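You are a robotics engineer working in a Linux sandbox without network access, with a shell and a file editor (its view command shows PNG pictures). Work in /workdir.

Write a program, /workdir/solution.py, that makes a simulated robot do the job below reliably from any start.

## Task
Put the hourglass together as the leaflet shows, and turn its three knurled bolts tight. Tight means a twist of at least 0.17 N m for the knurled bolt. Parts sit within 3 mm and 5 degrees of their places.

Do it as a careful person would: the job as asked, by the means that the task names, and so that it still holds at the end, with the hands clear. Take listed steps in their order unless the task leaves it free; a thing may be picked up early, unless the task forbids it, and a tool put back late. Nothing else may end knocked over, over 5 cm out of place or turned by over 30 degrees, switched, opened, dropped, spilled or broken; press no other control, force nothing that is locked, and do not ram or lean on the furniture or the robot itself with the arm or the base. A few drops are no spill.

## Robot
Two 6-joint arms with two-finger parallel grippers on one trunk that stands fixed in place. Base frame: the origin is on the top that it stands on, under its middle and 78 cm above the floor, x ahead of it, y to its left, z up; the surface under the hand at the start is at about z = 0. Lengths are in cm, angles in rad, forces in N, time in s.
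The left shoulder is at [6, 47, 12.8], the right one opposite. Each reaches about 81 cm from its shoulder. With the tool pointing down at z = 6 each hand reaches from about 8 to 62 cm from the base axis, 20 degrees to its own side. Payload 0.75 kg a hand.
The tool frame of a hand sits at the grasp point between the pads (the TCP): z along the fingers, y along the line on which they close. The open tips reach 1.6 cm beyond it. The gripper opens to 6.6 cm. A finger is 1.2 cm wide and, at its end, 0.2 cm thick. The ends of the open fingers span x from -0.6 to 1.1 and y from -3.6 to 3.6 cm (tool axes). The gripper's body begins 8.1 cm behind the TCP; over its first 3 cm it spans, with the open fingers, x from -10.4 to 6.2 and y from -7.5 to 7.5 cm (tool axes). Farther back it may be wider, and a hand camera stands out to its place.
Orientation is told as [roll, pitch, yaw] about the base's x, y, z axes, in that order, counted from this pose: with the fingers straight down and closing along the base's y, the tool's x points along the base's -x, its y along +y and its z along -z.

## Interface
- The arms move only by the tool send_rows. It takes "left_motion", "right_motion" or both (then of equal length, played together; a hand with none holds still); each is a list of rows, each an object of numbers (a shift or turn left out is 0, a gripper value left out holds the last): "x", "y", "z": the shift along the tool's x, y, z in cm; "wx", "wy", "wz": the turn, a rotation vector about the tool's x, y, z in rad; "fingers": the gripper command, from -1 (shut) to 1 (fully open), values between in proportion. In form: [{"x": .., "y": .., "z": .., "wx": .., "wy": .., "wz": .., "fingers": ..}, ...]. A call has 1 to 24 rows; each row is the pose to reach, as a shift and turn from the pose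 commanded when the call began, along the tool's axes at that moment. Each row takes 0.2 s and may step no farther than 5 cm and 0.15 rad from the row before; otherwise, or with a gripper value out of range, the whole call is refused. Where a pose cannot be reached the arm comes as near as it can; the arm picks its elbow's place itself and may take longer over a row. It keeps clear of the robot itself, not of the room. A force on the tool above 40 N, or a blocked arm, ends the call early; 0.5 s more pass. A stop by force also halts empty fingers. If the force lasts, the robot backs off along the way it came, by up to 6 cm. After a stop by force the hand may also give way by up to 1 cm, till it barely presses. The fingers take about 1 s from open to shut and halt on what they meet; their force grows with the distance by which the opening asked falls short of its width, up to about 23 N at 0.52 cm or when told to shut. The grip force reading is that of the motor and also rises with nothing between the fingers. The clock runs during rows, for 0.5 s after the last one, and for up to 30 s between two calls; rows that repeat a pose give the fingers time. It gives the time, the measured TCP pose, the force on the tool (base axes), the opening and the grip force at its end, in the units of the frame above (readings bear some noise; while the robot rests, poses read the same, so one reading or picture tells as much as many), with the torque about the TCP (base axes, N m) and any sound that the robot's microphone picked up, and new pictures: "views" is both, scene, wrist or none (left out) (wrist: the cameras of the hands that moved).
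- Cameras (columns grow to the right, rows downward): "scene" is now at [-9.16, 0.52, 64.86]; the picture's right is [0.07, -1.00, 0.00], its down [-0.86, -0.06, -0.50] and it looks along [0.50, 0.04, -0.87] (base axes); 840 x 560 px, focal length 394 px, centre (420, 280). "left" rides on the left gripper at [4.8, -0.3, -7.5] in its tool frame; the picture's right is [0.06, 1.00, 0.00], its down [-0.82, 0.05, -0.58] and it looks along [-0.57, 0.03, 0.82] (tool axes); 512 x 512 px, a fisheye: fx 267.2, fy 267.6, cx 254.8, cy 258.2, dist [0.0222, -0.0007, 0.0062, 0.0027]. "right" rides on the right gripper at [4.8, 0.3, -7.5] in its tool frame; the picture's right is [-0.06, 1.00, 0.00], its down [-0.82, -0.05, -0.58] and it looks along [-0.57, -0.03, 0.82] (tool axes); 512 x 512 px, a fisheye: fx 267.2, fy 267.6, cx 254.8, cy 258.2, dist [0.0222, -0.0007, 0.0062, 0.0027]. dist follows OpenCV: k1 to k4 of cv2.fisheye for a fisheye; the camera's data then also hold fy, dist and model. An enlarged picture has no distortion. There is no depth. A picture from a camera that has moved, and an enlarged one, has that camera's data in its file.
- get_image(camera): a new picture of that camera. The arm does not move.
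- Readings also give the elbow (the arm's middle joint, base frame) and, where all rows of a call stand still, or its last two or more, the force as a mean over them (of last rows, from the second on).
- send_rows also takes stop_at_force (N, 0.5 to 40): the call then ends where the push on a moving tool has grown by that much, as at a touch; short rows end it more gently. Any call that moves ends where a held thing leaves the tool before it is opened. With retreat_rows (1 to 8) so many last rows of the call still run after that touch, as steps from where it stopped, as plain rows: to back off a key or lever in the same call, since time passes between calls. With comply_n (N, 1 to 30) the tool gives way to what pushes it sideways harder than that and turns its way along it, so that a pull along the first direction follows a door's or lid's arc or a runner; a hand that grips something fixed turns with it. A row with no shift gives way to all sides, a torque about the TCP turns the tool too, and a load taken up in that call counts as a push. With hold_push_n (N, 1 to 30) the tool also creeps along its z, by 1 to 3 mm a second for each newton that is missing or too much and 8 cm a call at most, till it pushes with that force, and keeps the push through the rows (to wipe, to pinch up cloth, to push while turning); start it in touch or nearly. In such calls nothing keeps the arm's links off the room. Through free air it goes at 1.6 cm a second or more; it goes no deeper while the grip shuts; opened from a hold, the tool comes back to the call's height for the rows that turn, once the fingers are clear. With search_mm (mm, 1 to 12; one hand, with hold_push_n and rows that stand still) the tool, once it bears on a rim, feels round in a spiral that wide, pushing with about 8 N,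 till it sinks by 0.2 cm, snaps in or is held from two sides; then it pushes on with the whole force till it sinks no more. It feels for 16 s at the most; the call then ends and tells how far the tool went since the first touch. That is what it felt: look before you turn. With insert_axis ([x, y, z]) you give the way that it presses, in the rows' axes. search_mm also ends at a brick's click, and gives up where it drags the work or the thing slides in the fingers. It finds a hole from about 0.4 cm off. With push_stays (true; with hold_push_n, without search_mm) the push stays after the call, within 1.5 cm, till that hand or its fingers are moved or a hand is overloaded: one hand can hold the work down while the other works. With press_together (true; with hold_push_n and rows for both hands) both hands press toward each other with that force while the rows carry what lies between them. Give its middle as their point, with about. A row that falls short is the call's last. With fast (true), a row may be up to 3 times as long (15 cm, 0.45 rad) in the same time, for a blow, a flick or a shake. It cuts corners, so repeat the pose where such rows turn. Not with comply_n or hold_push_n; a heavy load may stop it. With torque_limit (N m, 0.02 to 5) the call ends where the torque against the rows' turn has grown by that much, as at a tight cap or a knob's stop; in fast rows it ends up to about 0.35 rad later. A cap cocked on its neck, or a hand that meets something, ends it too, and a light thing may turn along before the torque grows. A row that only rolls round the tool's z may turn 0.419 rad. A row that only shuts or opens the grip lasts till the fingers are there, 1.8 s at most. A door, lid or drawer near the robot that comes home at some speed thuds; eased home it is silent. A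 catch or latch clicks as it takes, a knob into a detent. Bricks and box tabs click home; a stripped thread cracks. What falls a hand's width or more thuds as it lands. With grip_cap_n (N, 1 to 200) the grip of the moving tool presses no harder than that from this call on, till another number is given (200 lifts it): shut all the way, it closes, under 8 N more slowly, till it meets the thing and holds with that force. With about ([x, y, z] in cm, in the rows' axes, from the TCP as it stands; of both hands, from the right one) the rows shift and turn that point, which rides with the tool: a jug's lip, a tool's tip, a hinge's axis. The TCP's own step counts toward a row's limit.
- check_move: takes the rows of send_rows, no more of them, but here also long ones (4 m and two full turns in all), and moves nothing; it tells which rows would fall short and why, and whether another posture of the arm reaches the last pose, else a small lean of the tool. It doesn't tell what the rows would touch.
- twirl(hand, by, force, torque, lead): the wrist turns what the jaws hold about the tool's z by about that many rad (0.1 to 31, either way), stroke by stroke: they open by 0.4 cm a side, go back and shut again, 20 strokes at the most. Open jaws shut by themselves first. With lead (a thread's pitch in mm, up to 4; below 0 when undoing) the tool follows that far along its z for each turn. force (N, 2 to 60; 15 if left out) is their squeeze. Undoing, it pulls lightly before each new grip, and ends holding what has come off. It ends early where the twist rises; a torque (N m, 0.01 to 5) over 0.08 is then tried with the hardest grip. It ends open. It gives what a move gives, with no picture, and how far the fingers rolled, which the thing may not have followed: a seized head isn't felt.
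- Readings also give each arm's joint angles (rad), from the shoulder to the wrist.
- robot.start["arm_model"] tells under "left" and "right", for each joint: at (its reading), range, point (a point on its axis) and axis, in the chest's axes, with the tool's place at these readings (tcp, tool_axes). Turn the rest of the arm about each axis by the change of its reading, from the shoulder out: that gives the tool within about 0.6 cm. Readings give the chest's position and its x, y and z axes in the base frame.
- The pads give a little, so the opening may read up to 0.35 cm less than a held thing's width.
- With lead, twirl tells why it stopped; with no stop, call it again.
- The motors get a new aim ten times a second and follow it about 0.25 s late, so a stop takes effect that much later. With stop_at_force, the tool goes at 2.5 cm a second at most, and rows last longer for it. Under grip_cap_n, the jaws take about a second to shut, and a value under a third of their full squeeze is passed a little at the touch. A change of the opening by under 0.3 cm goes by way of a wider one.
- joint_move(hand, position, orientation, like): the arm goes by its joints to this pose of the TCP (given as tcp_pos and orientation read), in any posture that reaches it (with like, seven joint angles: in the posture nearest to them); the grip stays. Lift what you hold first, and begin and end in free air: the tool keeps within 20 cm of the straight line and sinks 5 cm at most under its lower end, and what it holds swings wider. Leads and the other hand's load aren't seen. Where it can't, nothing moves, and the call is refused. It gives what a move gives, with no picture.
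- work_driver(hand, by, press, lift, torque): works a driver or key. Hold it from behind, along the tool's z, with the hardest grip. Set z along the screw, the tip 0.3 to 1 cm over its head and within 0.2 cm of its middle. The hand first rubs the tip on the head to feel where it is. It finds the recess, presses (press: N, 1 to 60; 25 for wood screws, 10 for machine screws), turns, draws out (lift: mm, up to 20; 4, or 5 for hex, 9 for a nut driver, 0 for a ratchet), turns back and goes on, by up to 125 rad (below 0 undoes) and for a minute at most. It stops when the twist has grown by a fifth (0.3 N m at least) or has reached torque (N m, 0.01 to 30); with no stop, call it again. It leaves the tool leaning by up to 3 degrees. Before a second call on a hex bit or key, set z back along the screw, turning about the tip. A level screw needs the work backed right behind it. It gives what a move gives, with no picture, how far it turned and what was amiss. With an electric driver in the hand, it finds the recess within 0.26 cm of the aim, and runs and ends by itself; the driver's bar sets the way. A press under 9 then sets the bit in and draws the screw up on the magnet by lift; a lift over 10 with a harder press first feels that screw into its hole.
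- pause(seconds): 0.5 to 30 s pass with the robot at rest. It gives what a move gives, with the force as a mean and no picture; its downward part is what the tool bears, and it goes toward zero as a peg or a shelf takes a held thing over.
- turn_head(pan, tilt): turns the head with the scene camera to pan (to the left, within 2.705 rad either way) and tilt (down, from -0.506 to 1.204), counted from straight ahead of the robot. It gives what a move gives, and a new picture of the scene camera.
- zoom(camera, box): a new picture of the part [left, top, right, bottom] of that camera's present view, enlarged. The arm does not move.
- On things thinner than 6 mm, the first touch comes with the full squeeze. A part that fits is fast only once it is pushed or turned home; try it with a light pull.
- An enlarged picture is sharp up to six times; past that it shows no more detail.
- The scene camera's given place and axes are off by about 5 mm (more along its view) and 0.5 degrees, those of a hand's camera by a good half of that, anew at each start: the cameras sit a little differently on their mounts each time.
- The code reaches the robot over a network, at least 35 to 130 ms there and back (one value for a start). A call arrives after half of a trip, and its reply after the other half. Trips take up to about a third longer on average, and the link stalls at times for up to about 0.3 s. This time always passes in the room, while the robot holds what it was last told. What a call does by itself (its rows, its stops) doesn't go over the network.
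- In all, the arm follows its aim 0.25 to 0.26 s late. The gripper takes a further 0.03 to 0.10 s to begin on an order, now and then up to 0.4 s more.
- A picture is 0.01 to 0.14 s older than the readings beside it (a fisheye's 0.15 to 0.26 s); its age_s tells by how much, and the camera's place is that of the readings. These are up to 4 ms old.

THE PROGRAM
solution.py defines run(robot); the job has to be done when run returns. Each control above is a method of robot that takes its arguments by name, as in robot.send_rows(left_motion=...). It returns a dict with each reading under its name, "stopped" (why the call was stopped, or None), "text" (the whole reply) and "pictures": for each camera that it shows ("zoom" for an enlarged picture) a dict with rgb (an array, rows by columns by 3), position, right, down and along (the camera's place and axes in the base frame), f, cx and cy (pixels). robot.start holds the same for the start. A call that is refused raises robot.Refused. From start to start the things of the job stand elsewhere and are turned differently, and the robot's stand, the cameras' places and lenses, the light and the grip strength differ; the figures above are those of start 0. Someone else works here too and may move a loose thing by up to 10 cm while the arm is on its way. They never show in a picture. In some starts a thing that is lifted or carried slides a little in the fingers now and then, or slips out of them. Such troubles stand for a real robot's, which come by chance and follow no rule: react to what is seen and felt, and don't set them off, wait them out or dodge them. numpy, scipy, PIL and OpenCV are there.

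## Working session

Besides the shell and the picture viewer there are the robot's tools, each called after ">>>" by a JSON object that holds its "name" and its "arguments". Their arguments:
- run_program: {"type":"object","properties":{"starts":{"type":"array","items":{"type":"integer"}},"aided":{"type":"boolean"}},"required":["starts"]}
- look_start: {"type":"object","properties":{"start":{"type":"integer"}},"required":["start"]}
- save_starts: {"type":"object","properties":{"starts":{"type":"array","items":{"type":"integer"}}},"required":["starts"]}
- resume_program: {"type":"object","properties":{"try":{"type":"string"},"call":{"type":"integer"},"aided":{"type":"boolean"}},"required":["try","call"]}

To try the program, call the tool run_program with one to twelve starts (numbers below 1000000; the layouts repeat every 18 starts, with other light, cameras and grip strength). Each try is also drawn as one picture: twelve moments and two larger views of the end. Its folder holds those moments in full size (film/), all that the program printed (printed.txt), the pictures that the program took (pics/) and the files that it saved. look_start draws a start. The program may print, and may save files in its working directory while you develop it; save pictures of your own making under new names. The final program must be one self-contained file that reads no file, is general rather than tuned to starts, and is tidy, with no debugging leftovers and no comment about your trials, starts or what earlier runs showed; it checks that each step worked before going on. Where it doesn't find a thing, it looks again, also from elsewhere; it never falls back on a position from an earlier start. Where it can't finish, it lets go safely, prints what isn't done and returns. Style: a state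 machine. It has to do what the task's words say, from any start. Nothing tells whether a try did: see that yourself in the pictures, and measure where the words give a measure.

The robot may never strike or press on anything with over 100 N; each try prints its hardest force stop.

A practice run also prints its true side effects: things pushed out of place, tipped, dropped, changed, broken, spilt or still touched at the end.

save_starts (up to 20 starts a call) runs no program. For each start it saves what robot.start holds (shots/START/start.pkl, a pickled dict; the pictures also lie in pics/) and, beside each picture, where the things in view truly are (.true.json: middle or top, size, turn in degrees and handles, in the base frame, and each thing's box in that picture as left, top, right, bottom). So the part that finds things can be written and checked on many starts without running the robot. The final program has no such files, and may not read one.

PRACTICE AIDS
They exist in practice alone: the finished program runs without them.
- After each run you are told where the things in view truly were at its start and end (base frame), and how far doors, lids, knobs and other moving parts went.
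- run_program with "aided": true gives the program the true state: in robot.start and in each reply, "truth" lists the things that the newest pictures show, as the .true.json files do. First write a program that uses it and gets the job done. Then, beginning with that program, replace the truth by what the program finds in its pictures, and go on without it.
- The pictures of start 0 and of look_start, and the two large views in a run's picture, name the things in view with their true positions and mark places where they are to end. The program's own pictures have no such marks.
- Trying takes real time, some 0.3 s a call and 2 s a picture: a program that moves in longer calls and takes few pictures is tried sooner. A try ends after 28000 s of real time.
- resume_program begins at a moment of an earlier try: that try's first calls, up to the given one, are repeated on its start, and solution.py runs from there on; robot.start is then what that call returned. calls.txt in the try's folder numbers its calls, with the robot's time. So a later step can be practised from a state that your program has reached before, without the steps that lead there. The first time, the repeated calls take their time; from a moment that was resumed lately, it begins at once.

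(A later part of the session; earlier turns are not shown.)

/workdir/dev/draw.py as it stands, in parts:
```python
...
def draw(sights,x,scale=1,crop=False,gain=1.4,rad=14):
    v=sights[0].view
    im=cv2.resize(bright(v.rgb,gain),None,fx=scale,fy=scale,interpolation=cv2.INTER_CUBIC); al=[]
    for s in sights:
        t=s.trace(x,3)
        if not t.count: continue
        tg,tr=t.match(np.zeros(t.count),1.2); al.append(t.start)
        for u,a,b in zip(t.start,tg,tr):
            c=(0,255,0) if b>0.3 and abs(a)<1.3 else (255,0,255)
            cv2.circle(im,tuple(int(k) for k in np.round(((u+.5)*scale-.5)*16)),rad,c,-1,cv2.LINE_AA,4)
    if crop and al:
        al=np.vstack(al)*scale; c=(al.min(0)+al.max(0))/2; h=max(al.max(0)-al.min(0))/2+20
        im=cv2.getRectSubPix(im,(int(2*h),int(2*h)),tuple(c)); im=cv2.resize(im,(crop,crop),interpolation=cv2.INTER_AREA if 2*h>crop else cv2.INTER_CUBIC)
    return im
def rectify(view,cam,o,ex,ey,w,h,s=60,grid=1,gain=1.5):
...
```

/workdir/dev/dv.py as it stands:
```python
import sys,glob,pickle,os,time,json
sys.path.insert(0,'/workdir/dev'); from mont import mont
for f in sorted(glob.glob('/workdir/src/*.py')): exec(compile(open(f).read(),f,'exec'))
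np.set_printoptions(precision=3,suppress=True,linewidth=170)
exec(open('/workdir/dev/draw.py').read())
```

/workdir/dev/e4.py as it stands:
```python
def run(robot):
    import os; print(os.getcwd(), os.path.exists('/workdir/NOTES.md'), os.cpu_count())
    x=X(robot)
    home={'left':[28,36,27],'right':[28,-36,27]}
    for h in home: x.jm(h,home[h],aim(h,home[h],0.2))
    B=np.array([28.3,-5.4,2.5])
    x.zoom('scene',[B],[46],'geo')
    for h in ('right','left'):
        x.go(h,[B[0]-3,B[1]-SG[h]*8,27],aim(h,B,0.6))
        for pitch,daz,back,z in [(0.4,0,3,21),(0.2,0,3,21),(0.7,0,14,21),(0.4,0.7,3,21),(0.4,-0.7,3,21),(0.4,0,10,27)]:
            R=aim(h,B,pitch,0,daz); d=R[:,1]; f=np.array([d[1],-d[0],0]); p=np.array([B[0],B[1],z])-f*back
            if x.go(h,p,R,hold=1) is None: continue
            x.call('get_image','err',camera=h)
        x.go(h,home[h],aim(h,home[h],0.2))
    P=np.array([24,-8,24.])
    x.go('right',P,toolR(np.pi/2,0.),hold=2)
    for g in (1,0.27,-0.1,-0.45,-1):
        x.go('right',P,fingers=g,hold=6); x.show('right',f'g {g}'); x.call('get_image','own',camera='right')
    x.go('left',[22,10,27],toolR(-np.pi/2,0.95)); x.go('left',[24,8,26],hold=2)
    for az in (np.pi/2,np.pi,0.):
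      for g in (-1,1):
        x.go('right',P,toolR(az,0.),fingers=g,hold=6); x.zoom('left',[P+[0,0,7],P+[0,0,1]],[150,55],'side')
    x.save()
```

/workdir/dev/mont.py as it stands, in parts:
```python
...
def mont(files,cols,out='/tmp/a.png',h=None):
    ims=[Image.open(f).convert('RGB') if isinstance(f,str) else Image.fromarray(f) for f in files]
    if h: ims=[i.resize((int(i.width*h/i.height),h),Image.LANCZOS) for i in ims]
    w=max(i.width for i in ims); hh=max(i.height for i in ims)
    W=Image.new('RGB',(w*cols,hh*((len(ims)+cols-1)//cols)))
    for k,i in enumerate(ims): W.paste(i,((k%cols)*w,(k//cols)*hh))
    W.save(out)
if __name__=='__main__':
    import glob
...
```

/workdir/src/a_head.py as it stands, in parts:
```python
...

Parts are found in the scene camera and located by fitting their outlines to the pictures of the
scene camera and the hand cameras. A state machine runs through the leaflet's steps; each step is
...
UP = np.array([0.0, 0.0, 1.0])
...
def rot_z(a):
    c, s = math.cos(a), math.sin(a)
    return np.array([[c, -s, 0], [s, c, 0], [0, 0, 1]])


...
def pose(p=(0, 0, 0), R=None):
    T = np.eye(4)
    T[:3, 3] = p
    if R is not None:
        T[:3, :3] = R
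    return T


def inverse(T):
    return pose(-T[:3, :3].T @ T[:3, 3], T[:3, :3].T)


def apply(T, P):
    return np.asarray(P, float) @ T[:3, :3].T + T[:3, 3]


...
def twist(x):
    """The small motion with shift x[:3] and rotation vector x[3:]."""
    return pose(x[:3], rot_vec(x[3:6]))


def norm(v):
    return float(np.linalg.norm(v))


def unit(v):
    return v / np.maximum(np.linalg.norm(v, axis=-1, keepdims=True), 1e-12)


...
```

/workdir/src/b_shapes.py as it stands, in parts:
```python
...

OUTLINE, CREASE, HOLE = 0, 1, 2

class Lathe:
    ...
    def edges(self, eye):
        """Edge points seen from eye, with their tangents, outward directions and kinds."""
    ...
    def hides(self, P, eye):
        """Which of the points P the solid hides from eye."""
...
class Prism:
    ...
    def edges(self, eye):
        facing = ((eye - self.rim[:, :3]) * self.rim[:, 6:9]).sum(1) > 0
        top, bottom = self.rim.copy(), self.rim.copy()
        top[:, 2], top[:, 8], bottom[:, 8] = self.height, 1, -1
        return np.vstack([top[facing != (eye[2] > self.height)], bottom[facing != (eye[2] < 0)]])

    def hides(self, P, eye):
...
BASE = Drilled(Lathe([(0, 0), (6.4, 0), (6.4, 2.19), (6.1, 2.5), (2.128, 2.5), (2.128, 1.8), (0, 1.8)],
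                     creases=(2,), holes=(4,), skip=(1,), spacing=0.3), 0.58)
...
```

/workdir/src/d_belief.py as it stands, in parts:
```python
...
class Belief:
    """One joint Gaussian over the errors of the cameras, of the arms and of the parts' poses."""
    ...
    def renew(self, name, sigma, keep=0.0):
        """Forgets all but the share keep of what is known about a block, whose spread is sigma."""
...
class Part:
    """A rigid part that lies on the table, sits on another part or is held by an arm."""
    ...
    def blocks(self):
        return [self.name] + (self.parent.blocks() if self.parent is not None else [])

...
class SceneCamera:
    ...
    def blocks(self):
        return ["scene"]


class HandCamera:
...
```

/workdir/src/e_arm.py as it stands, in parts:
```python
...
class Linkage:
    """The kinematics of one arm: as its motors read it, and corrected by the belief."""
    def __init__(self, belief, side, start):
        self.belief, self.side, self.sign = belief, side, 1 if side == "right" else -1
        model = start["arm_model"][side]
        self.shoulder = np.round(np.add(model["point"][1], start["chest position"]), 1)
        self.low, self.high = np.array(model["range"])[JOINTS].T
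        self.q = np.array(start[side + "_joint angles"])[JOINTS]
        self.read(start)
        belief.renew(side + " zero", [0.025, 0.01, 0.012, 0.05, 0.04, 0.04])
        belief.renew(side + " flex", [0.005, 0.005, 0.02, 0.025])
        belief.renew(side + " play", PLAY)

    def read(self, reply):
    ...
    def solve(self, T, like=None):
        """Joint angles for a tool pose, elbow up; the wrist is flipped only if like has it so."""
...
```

View /tmp/a.png

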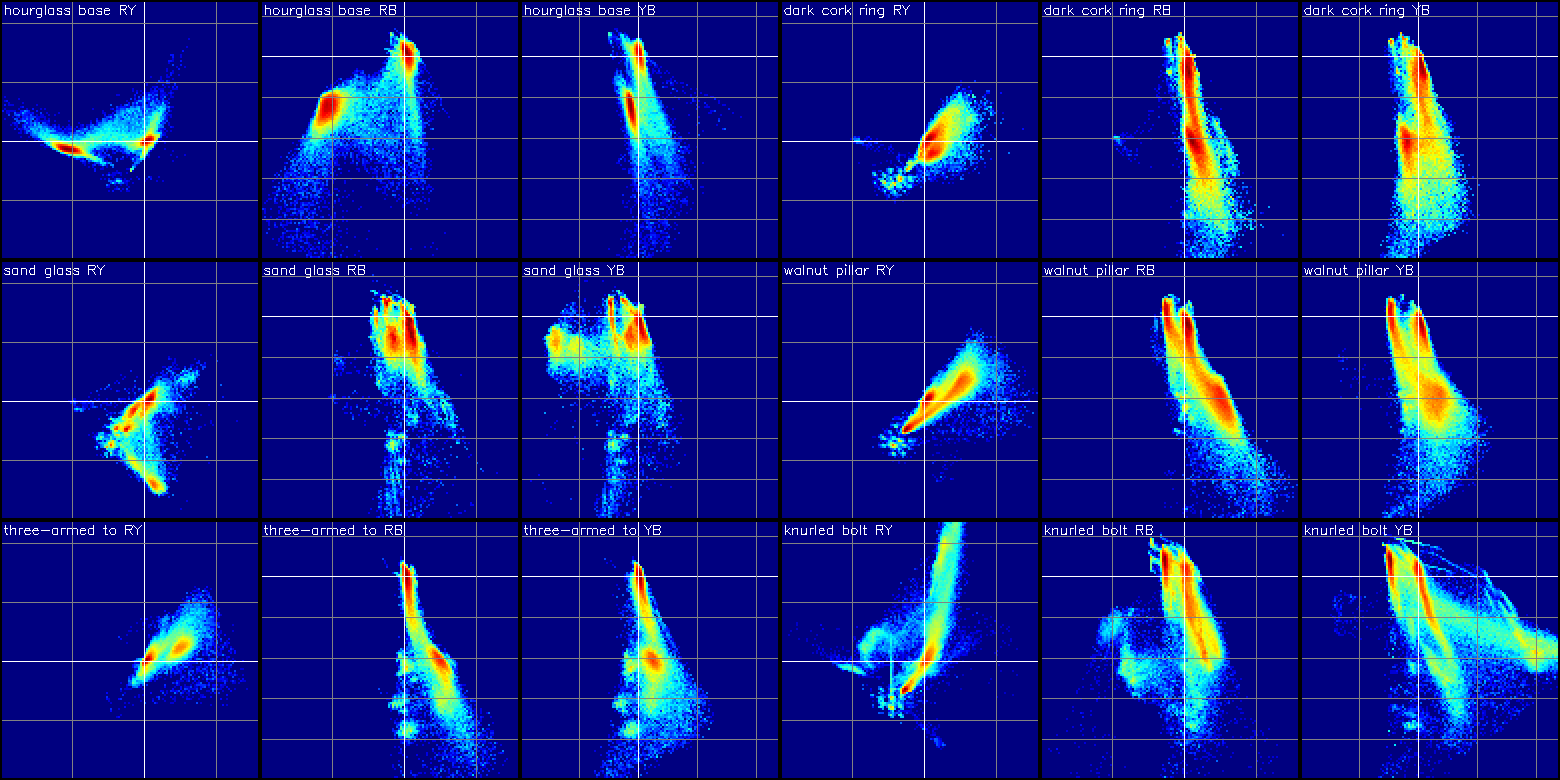

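```bash
cd /workdir; cat > src/c_fit.py <<'E'
# ---------------------------------------------------------------------------- pictures and materials

CONTRAST = np.array([[1 / 3, 1, 0], [1 / 3, -1, 0.8], [1 / 3, 0, -0.8]], np.float32)
TONES = np.array([[1 / 3, 1, 0], [1 / 3, -1, 1], [1 / 3, 0, -1]], np.float32)


def tone(rgb):
    """Brightness, redness and yellowness on a logarithmic scale."""
    return np.log(rgb + np.float32(10)) @ TONES


# How much a tone, taken relative to the table's, looks like a material.

def marble(t):
    return ramp(t[..., 1], -0.2, -0.36)


def walnut(t):
    return ramp(t[..., 1], 0.07, 0.17) * ramp(t[..., 0], -0.3, -0.6) * ramp(t[..., 2], 0.8, 0.55)


def cork(t):
    return ramp(t[..., 0], -0.5, -0.85) * ramp(t[..., 1], -0.2, -0.07) * ramp(t[..., 2], 0.65, 0.45)


def brass(t):
    return ramp(t[..., 2] - 0.7 * np.abs(t[..., 1]), 0.2, 0.5)


def sand(t):
    return ramp(t[..., 2] - t[..., 1], -0.28, -0.5)


class View:
    """One picture with its lens. Points are given in the camera's own frame."""

    def __init__(self, picture, table_tone=0.0):
        self.rgb, self.table_tone = picture["rgb"], table_tone
        self.given = pose(picture["position"], Rotation.from_matrix(
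            np.array([picture["right"], picture["down"], picture["along"]]).T).as_matrix())
        self.focal = np.array([picture["f"], picture.get("fy", picture["f"])], float)
        self.centre = np.array([picture["cx"], picture["cy"]], float) - 0.5
        self.dist = picture.get("dist")
        self.size = np.array(self.rgb.shape[1::-1])
        self.smooth = cv2.GaussianBlur(self.rgb.astype(np.float32), (0, 0), 0.8)

    def bend(self, theta):
        square, (k1, k2, k3, k4) = theta * theta, self.dist
        return theta * (1 + square * (k1 + square * (k2 + square * (k3 + square * k4))))

    def project(self, C):
        if self.dist is None:
            return self.centre + self.focal * C[..., :2] / np.maximum(C[..., 2:], 1e-3)
        r = np.maximum(np.hypot(C[..., :1], C[..., 1:2]), 1e-9)
        return self.centre + self.focal * C[..., :2] / r * self.bend(np.arctan2(r, C[..., 2:]))

    def shows(self, U, margin=2):
        inside = ((U > margin) & (U < self.size - 1 - margin)).all(-1)
        if self.dist is not None:
            inside &= ((U - self.centre) ** 2).sum(-1) < (285 - margin) ** 2
        return inside

    def tones(self, rgb):
        return tone(rgb) - self.table_tone

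    def mask(self, material):
        return material(self.tones(self.smooth)).astype(np.float32)


def sample(image, U):
    U = U.astype(np.float32)
    return cv2.remap(image, U[..., 0], U[..., 1], cv2.INTER_LINEAR, borderMode=cv2.BORDER_REPLICATE)


def edge_score(inner, outer, sort, material):
    """How much a change from the inner to the outer tone looks like this sort of edge of the material."""
    change = outer - inner
    size = np.linalg.norm(change * np.float32([1, 2.5, 2]), axis=-1)
    size = np.where(sort == HOLE, np.maximum(-1.5 * change[..., 0], 0.5 * size), size)
    size = np.where(sort == CLEAR, 2 * size, size)
    inside, outside = material(inner), material(outer)
    suits = np.where(sort == OUTLINE, (0.2 + 0.8 * inside) * (1 - 0.5 * outside), 0.2 + 0.6 * inside)
    return np.tanh(np.maximum(size - 0.04, 0) / 0.4) * np.where(sort == CLEAR, 0.7, suits)


# ---------------------------------------------------------------------------- outline fitting

class Trace:
    """The edges of one body that show in one picture, and where the picture has edges near them."""

    def __init__(self, view, kind, T, hidden):
        self.view, self.material = view, kind.material
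        eye = inverse(T)[:3, 3]
        rows = kind.shape.edges(eye)
        C = apply(T, rows[:, :3])
        seen = view.shows(view.project(C)) & (C[:, 2] > 1)
        seen &= ~kind.shape.hides(rows[:, :3] + 0.02 * unit(rows[:, 6:9]), eye) & ~hidden(C)
        rows, C = rows[seen], C[seen]
        self.points, self.sort, self.start, self.count = rows[:, :3], rows[:, 9], view.project(C), len(rows)
        self.along = unit(view.project(C + 0.01 * rows[:, 3:6] @ T[:3, :3].T) - self.start)
        normal = np.c_[self.along[:, 1], -self.along[:, 0]]
        outward = view.project(C + 0.01 * rows[:, 6:9] @ T[:3, :3].T) - self.start
        self.normal = normal * np.where((normal * outward).sum(1) < 0, -1, 1)[:, None]

    def scan(self, reach):
        span = int(reach) + 5
        steps = np.arange(-span, span + 1.0)
        line = self.start[:, None] + steps[None, :, None] * self.normal[:, None]
        colours = sum(sample(self.view.smooth, line + s * self.along[:, None]) for s in (-1.2, 0, 1.2)) / 3
        size = np.linalg.norm((colours[:, 2:] - colours[:, :-2]) @ CONTRAST, axis=-1)
        left, mid, right = size[:, 1:-3], size[:, 2:-2], size[:, 3:-1]
        tones = self.view.tones(colours)
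        score = edge_score(tones[:, 1:-5], tones[:, 5:-1], self.sort[:, None], self.material)
        self.peak = np.where((mid > left) & (mid >= right) & self.view.shows(line[:, 3:-3]), score, 0)
        nudge = 0.5 * (right - left) / np.maximum(2 * mid - left - right, 1e-6)
        self.offset = steps[3:-3] + np.clip(nudge, -0.5, 0.5)

    def moved(self, T):
        """How far each edge point lies along its normal when the body is at T."""
        return ((self.view.project(apply(T, self.points)) - self.start) * self.normal).sum(1)

    def match(self, at, width):
        """The likeliest picture edge for each point, and the trust in it."""
        score = self.peak * np.exp(-0.5 * ((self.offset - at[:, None]) / width) ** 2)
        best = score.argmax(1)[:, None]
        top = np.take_along_axis(score, best, 1)[:, 0]
        return np.take_along_axis(self.offset, best, 1)[:, 0], top / (top + 0.25)


class Sight:
    """One part in one picture, as a function of the belief's state and of a small error of its own."""

    OWN_ERROR = np.array([0.012, 0.012, 0.02, 0.002, 0.002, 0.002])

    def __init__(self, view, camera, part, blockers):
        self.view, self.camera, self.part, self.blockers = view, camera, part, blockers
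        self.own, self.support, self.count = np.zeros(6), 0.0, 0
        belief, self.pivot = part.belief, pose(UP * part.kind.shape.height / 2)
        back = inverse(self.place(belief.mean) @ self.pivot)
        self.chain = np.zeros((6, len(belief.mean)))
        for name in set(camera.blocks() + part.blocks()):
            for i in belief.slots[name]:
                x = belief.mean.copy()
                x[i] += 1e-4
                D = back @ self.place(x) @ self.pivot
                self.chain[:, i] = np.array([*D[:3, 3], D[2, 1], D[0, 2], D[1, 0]]) * 1e4

    def place(self, x):
        return inverse(self.camera.at(x)) @ self.nudged(self.part.at(x), self.own)

    def nudged(self, T, d):
        return T @ self.pivot @ twist(d) @ inverse(self.pivot)

    def trace(self, x):
        T, camera = self.place(x), self.camera.at(x)

        def hidden(C):
            P = apply(camera, C)
            return np.any([np.zeros(len(P), bool)] + [b.hides(P, camera[:3, 3], x) for b in self.blockers], 0)

        trace = Trace(self.view, self.part.kind, T, hidden)
        trace.slopes = np.array([trace.moved(self.nudged(T, 1e-3 * d)) * 1e3 for d in np.eye(6)]).T
        return trace

    def doubt(self, x, cov):
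        """How far, as an angle, the edges may lie from where they are expected."""
        slopes = self.trace(x).slopes
        spread = ((slopes @ (self.chain @ cov @ self.chain.T)) * slopes).sum(1)
        return math.sqrt(spread.mean()) / self.view.focal[0] if len(spread) else 0.0

    def search(self, x, cov, chance):
        """A state within the spread cov in which the outline encloses the part's material best."""
        trace = self.trace(x)
        use = np.flatnonzero(trace.sort <= OUTLINE)
        if len(use) < 8:
            return x
        use = use[::len(use) // 70 + 1]
        values, axes = np.linalg.eigh(self.chain @ cov @ self.chain.T + 1e-10 * np.eye(6))
        root, T = axes * np.sqrt(values), self.place(x) @ self.pivot
        points, normal = trace.points[use] - self.pivot[:3, 3], trace.normal[use]
        mask, pixels = self.view.mask(self.part.kind.material), trace.slopes[use] @ root
        mean, spread = np.zeros(6), 1.4 * np.eye(6)
        for _ in range(6):
            blur = float(np.clip(0.2 * norm(pixels @ spread) / math.sqrt(len(use)), 1.2, 12))
            Z = mean + chance.standard_normal((700, 6)) @ spread.T
            D = Z @ root.T
            P = points @ Rotation.from_rotvec(D[:, 3:]).as_matrix().transpose(0, 2, 1) + D[:, None, :3]
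            U, soft = self.view.project(apply(T, P)), cv2.GaussianBlur(mask, (0, 0), blur)
            contrast = sample(soft, U - 1.3 * blur * normal) - sample(soft, U + 1.3 * blur * normal)
            best = Z[np.argsort(0.002 * (Z ** 2).sum(1) - contrast.mean(1))[:25]]
            mean = best[:8].mean(0)
            spread = np.linalg.cholesky(np.cov(best.T) + 0.1 * spread @ spread.T)
        return x + cov @ self.chain.T @ (axes / np.sqrt(values)) @ mean


def fit(belief, sights, widths, x):
    """The state that lays the parts' edges on the pictures' edges, its covariance and its surprise.

    widths are the search widths of the successive rounds, as angles seen from the camera.
    """
    size, x = len(x), x.copy()
    prior = np.zeros((size + 6 * len(sights),) * 2)
    prior[:size, :size] = np.linalg.inv(belief.cov)
    prior[size:, size:] = np.diag(np.tile(Sight.OWN_ERROR ** -2.0, len(sights)))
    for angle in widths:
        traced = []
        for k, sight in enumerate(sights):
            width, trace = max(angle * sight.view.focal[0], 1.0), sight.trace(x)
            sight.count, sight.support = trace.count, 0.0
            if trace.count:
                trace.scan(2.5 * width)
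                traced.append((sight, trace, width, np.c_[sight.chain, np.eye(6, 6 * len(sights), 6 * k)]))
        away = np.concatenate([x - belief.mean] + [sight.own for sight in sights])
        step = np.zeros(len(away))
        for shrink in (1, 0.7, 0.5):
            information, pull = prior.copy(), -prior @ (away + step)
            for sight, trace, width, chain in traced:
                at = trace.slopes @ (chain @ step)
                target, trust = trace.match(at, width)
                scale = max(0.6 * width * shrink, 0.5)
                weight = trust / (1 + ((target - at) / scale) ** 2) / (2 * scale) ** 2
                information += chain.T @ (trace.slopes.T @ (trace.slopes * weight[:, None])) @ chain
                pull += chain.T @ (trace.slopes.T @ (weight * (target - at)))
                sight.support = float(np.mean((trust > 0.4) & (np.abs(target - at) < max(width, 1.3))))
            step += np.linalg.solve(information, pull)
        x += step[:size]
        for k, sight in enumerate(sights):
            sight.own = sight.own + step[size + 6 * k:size + 6 * k + 6]
    away += step
    return x, np.linalg.inv(information)[:size, :size], math.sqrt(away @ prior @ away)


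E
cat >> src/a_head.py <<'E'
def ramp(value, zero, one):
    return np.clip((value - zero) / (one - zero), 0, 1)


E
sed -i 's/^OUTLINE, CREASE, HOLE = 0, 1, 2/OUTLINE, CREASE, HOLE, CLEAR = 0, 1, 2, 3/' src/b_shapes.py
python3 - <<'E'
p='/workdir/dev/draw.py'; s=open(p).read()
s=s.replace("t=s.trace(x,3)\n        if not t.count: continue\n","t=s.trace(x)\n        if not t.count: continue\n        t.scan(3)\n").replace("b>0.3","b>0.4"); open(p,'w').write(s)
E
cat > /tmp/cal.py <<'E'
exec(open('/workdir/dev/dv.py').read())
import types
K=lambda s,m: types.SimpleNamespace(shape=s,material=m)
chance=np.random.default_rng(0); TT=np.float32([5.03,.22,.35])
def calib(run,verbose=False):
    L=pickle.load(open(f'/workdir/runs/{run}/log.pkl','rb')); k=int(run.split('start')[1]); S=pickle.load(open(f'/workdir/shots/{k}/start.pkl','rb'))
    th=json.load(open(f'/workdir/shots/{k}/pics/000_scene.true.json'))['things']; b=[t for t in th if t['name']=='hourglass base'][0]
    B=Belief(); arms={s:Linkage(B,s,S) for s in('left','right')}; cams={s:HandCamera(B,arms[s],S['pictures'][s]) for s in arms}
    base=Part(B,'base',K(BASE,marble)); base.put(pose([*b['centre'][:2],0],rot_z(np.radians(b['yaw']+90))),[.3,.3,.02,.002,.002,.03])
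    ims=[]
    for l in L:
        if l['tag']=='geo' and l['name']=='get_image': cams['scene']=SceneCamera(B,l['r']['pictures']['scene'])
        if (l['tag']=='geo' and l['name']=='zoom') or l['tag']=='err':
            c=l['kw']['camera']; v=View(list(l['r']['pictures'].values())[0],TT); t0=time.time()
            if c!='scene': arms[c].read(l['last']); B.renew(c+' play',PLAY)
            s=Sight(v,cams[c],base,[]); d=s.doubt(B.mean,B.cov); x=s.search(B.mean,B.cov,chance) if d>.006 else B.mean; t1=time.time()
            x,cov,sur=fit(B,[s],[.012,.008,.005,.003,.0015],x)
            if verbose: print(c,'doubt %.4f sup %.2f n %d surprise %.1f'%(d,s.support,s.count,sur),'t %.2f %.2f'%(t1-t0,time.time()-t1)); ims.append(draw([s],x,2,260))
            if s.support>.4: B.mean,B.cov=x,cov
    if verbose:
        mont(ims,7)
        for n in B.slots: print(n,B.get(n),np.sqrt(np.diag(B.cov))[B.slots[n]])
    return L,B,arms,cams,base,th
if __name__=='__main__': calib('005_start0',True)
E
python3 /tmp/cal.py
```

```text
scene doubt 0.0129 sup 0.98 n 264 surprise 1.2 t 0.08 0.12
right doubt 0.0808 sup 0.99 n 264 surprise 1.4 t 0.13 0.05
right doubt 0.0081 sup 0.98 n 264 surprise 0.7 t 0.13 0.05
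right doubt 0.0077 sup 0.97 n 264 surprise 0.7 t 0.12 0.07
right doubt 0.0120 sup 0.97 n 264 surprise 0.9 t 0.13 0.05
right doubt 0.0078 sup 1.00 n 264 surprise 0.7 t 0.12 0.08
right doubt 0.0074 sup 0.92 n 264 surprise 0.7 t 0.11 0.06
right doubt 0.0064 sup 1.00 n 264 surprise 0.3 t 0.11 0.06
right doubt 0.0063 sup 1.00 n 250 surprise 0.6 t 0.12 0.05
right doubt 0.0087 sup 0.94 n 264 surprise 1.2 t 0.11 0.04
right doubt 0.0054 sup 1.00 n 264 surprise 0.4 t 0.01 0.03
right doubt 0.0046 sup 0.95 n 264 surprise 0.3 t 0.02 0.04
left doubt 0.0868 sup 0.95 n 264 surprise 2.8 t 0.07 0.02
left doubt 0.0088 sup 0.98 n 264 surprise 0.7 t 0.06 0.03
left doubt 0.0084 sup 0.95 n 264 surprise 0.8 t 0.05 0.02
left doubt 0.0115 sup 1.00 n 264 surprise 0.9 t 0.05 0.02
left doubt 0.0079 sup 0.92 n 264 surprise 0.5 t 0.05 0.02
left doubt 0.0069 sup 0.99 n 250 surprise 1.0 t 0.06 0.02
left doubt 0.0089 sup 0.90 n 262 surprise 1.1 t 0.06 0.06
left doubt 0.0057 sup 0.97 n 264 surprise 0.3 t 0.02 0.06
left doubt 0.0048 sup 0.95 n 264 surprise 0.4 t 0.02 0.06
left zero [ 0.038  0.002 -0.005 -0.104 -0.019  0.014] [0.003 0.007 0.007 0.003 0.004 0.008]
left flex [ 0.002 -0.001 -0.002  0.013] [0.003 0.005 0.019 0.02 ]
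left play [ 0. -0. -0.  0. -0.  0.] [0.001 0.001 0.001 0.002 0.002 0.002]
right zero [-0.011 -0.002 -0.001  0.037 -0.013 -0.028] [0.004 0.007 0.006 0.003 0.003 0.008]
right flex [-0.    -0.    -0.001  0.007] [0.003 0.004 0.017 0.017]
right play [-0.  0.  0. -0.  0.  0.] [0.001 0.001 0.001 0.002 0.002 0.002]
left camera [-0.291 -0.193 -0.181 -0.003  0.002  0.002] [0.102 0.108 0.145 0.004 0.004 0.005]
right camera [ 0.076 -0.169  0.225 -0.005  0.001 -0.   ] [0.075 0.089 0.109 0.003 0.004 0.005]
base [ 0.241  0.19   0.003 -0.     0.001 -0.012] [0.161 0.119 0.02  0.002 0.002 0.005]
scene [-0.173 -0.232  0.951  0.005  0.003  0.002] [0.312 0.29  0.143 0.004 0.004 0.005]
```

View /tmp/a.png

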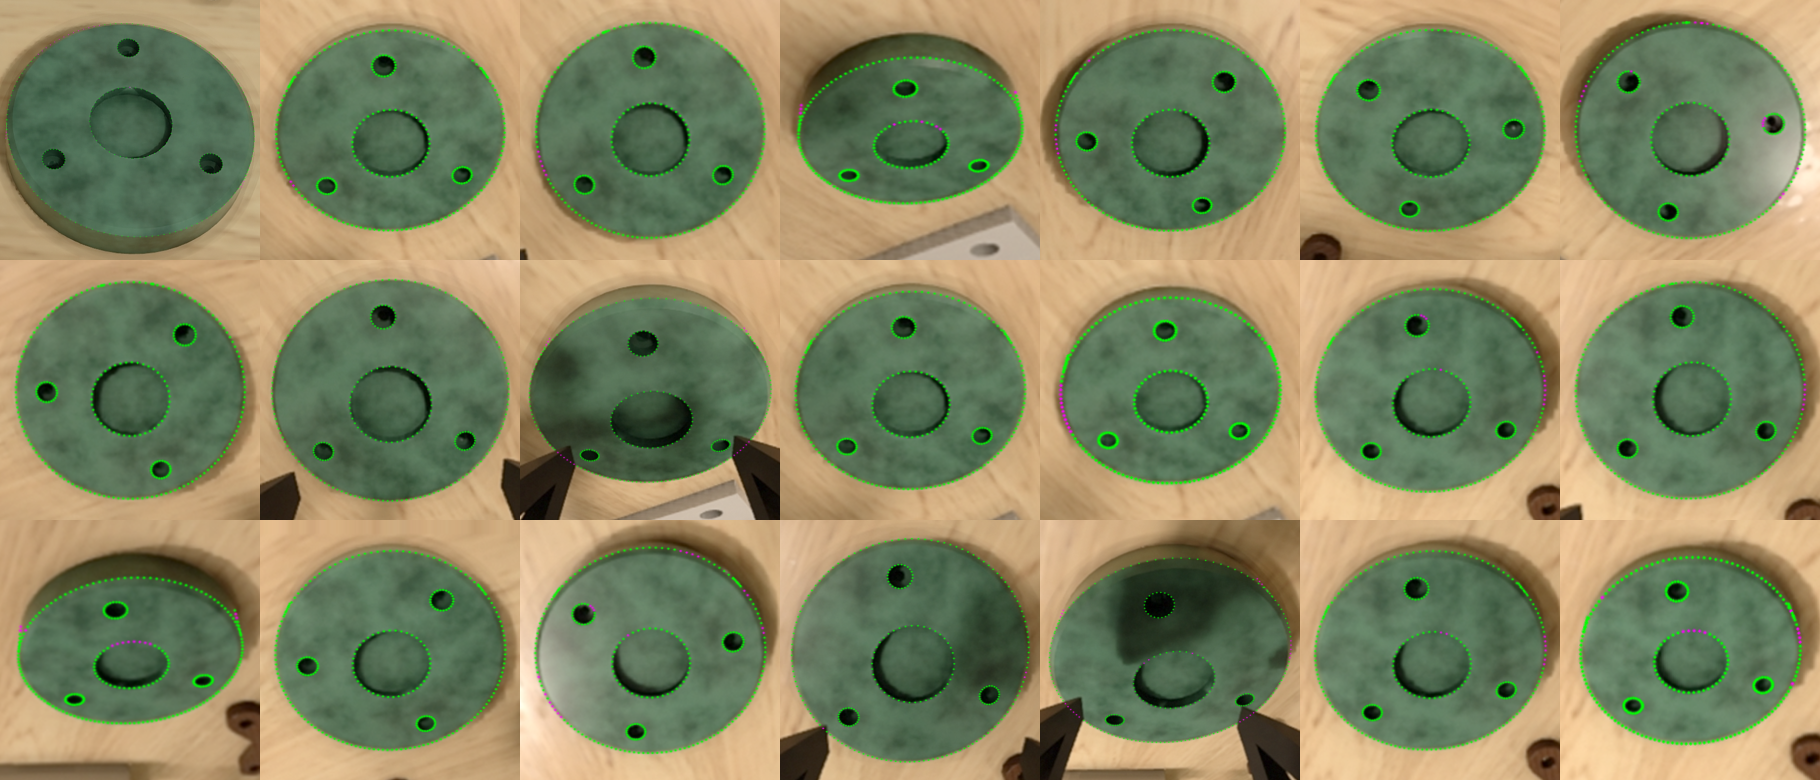

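```bash
cd /workdir; cat > /tmp/v.py <<'E'
__name__='x'; exec(open('/tmp/cal.py').read())
L,B,arms,cams,base,th=calib('005_start0')
off=B.get('base')[:2]@base.anchor[:2,:2].T; print(off)
ims=[]
def rr(i,P,w,h,s,grid=1):
    l=L[i]; c=l['kw']['camera']; arms[c].read(l['last']); B.renew(c+' play',PLAY); v=View(list(l['r']['pictures'].values())[0],TT); cam=cams[c].at()
    P=np.array(P,float); P[:2]+=off; d=unit(np.cross(UP,cam[:3,3]-P)); print(i,cam[:3,3]-P)
    ims.append(rectify(v,cam,P,d,-UP,w,h,s,grid))
rr(69,[16.8,27.3,6],3,6.5,70)
rr(75,[28.7,18.1,13],1.5,3,150,.5)
rr(74,[28.7,18.1,3],1.5,3,150,.5)
rr(84,[21.6,-27.3,15],2,3,150,.5)
mont(ims,4)
E
python3 /tmp/v.py
```

```text
[0.231 0.203]
69 [  0.459 -19.676   3.076]
75 [ -0.176 -20.43   -1.922]
74 [ -0.176 -20.43    8.078]
84 [-1.863 20.961 -3.283]
```

View /tmp/a.png

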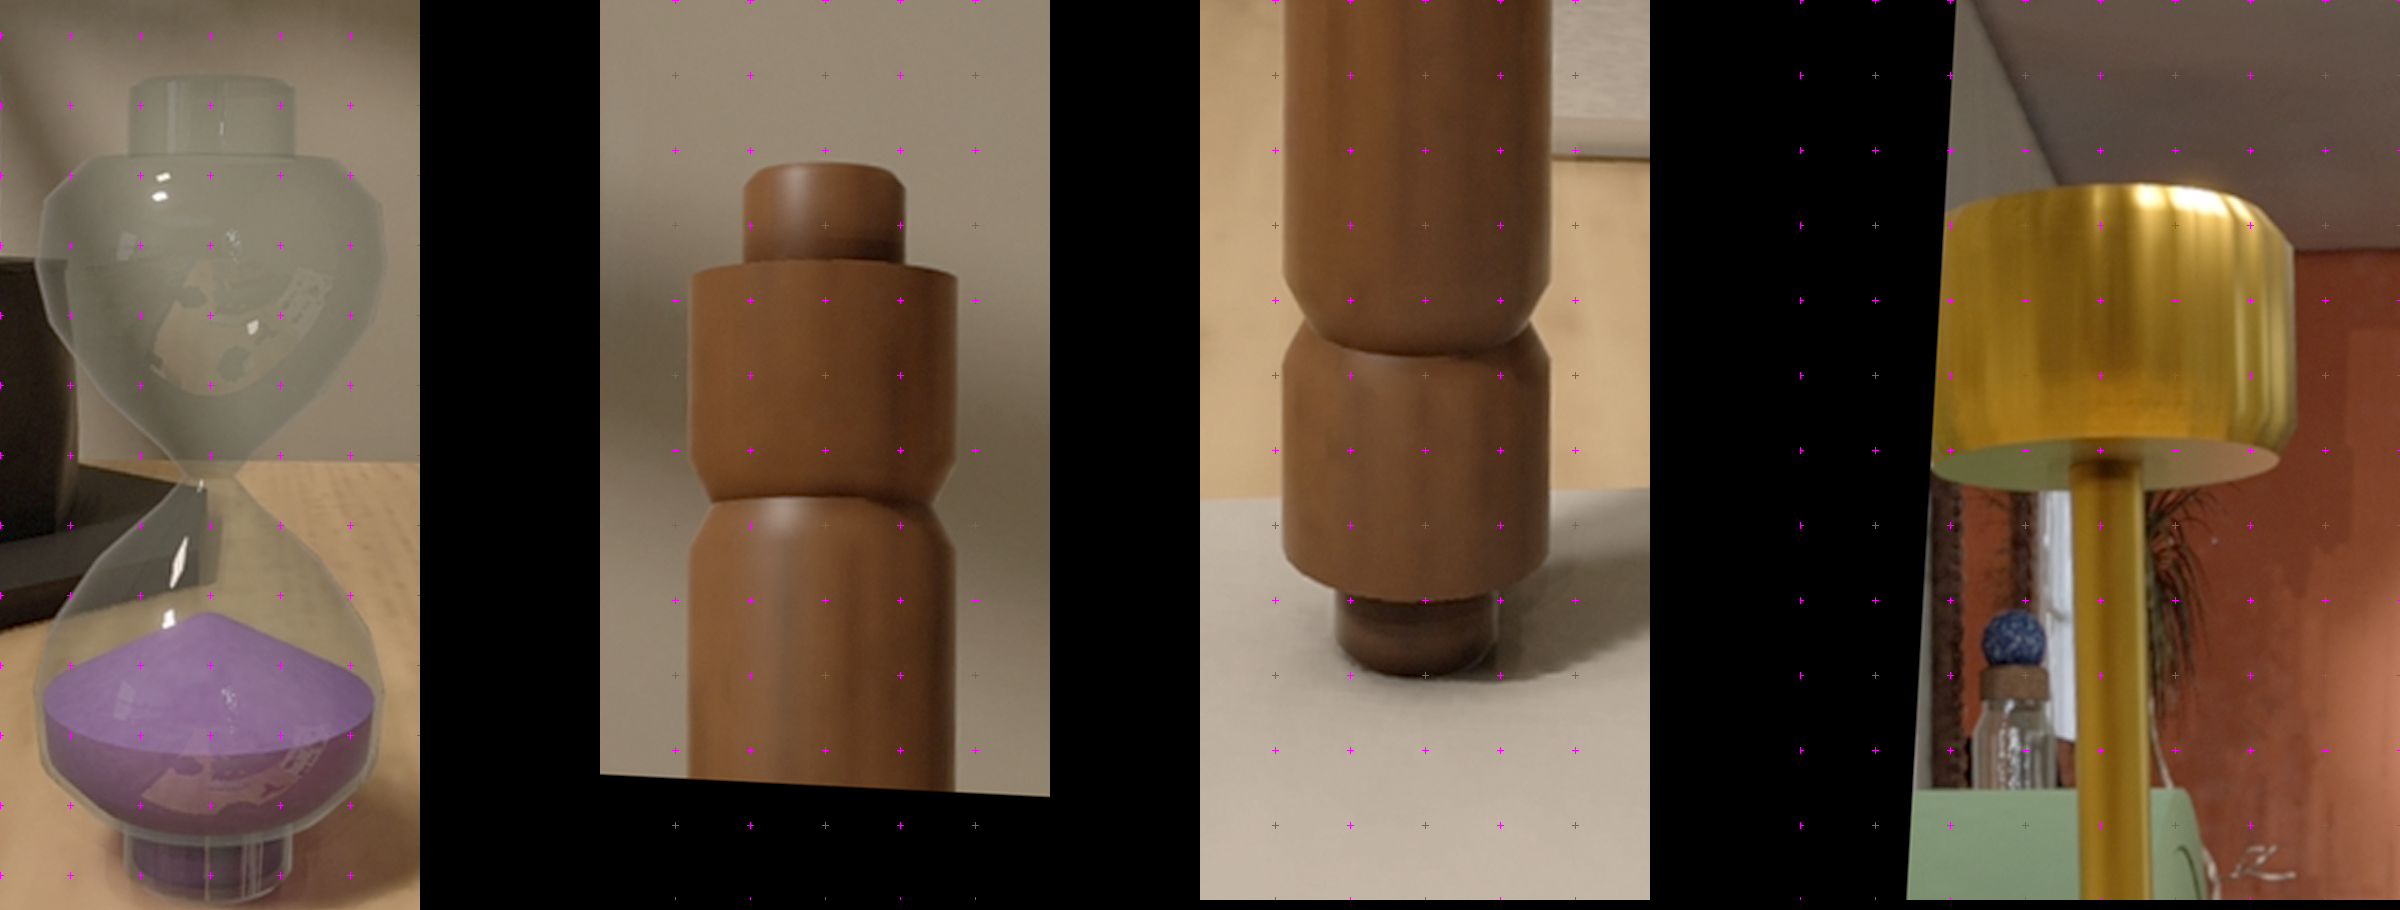

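```bash
cd /workdir; cat > /tmp/v.py <<'E'
__name__='x'; exec(open('/tmp/cal.py').read())
L,B,arms,cams,base,th=calib('006_start0')
ims=[]
def rr(i,o,ex,w,h,s,grid=1):
    l=L[i]
    for c in arms: arms[c].read(l['last']); B.renew(c+' play',PLAY)
    v=View(list(l['r']['pictures'].values())[0],TT); cam=inverse(arms['right'].at())@cams['left'].at(); print(i,cam[:3,3])
    im=rectify(v,cam,o,ex,UP,w,h,s,grid,2.4)
    cv2.drawMarker(im,(int(w*s),int((h-o[2])*s)),(0,255,0),cv2.MARKER_CROSS,15); ims.append(im)
X=np.eye(3)
rr(50,[0,0,-9],X[1],12,12,26,2)
rr(58,[0,0,-9],X[0],12,12,26,2)
rr(67,[0,0,-9],X[0],12,12,26,2)
rr(51,[0,0,-1],X[1],4,4,78,1)
rr(59,[0,0,-1],X[0],4,4,78,1)
rr(68,[0,0,-1],X[0],4,4,78,1)
mont(ims,3)
E
python3 /tmp/v.py
```

```text
50 [-24.419  -0.032  -2.113]
58 [ -0.099 -24.525  -2.169]
67 [-0.051 24.529 -2.206]
51 [-24.419  -0.032  -2.113]
59 [ -0.099 -24.525  -2.169]
68 [-0.051 24.529 -2.206]
```

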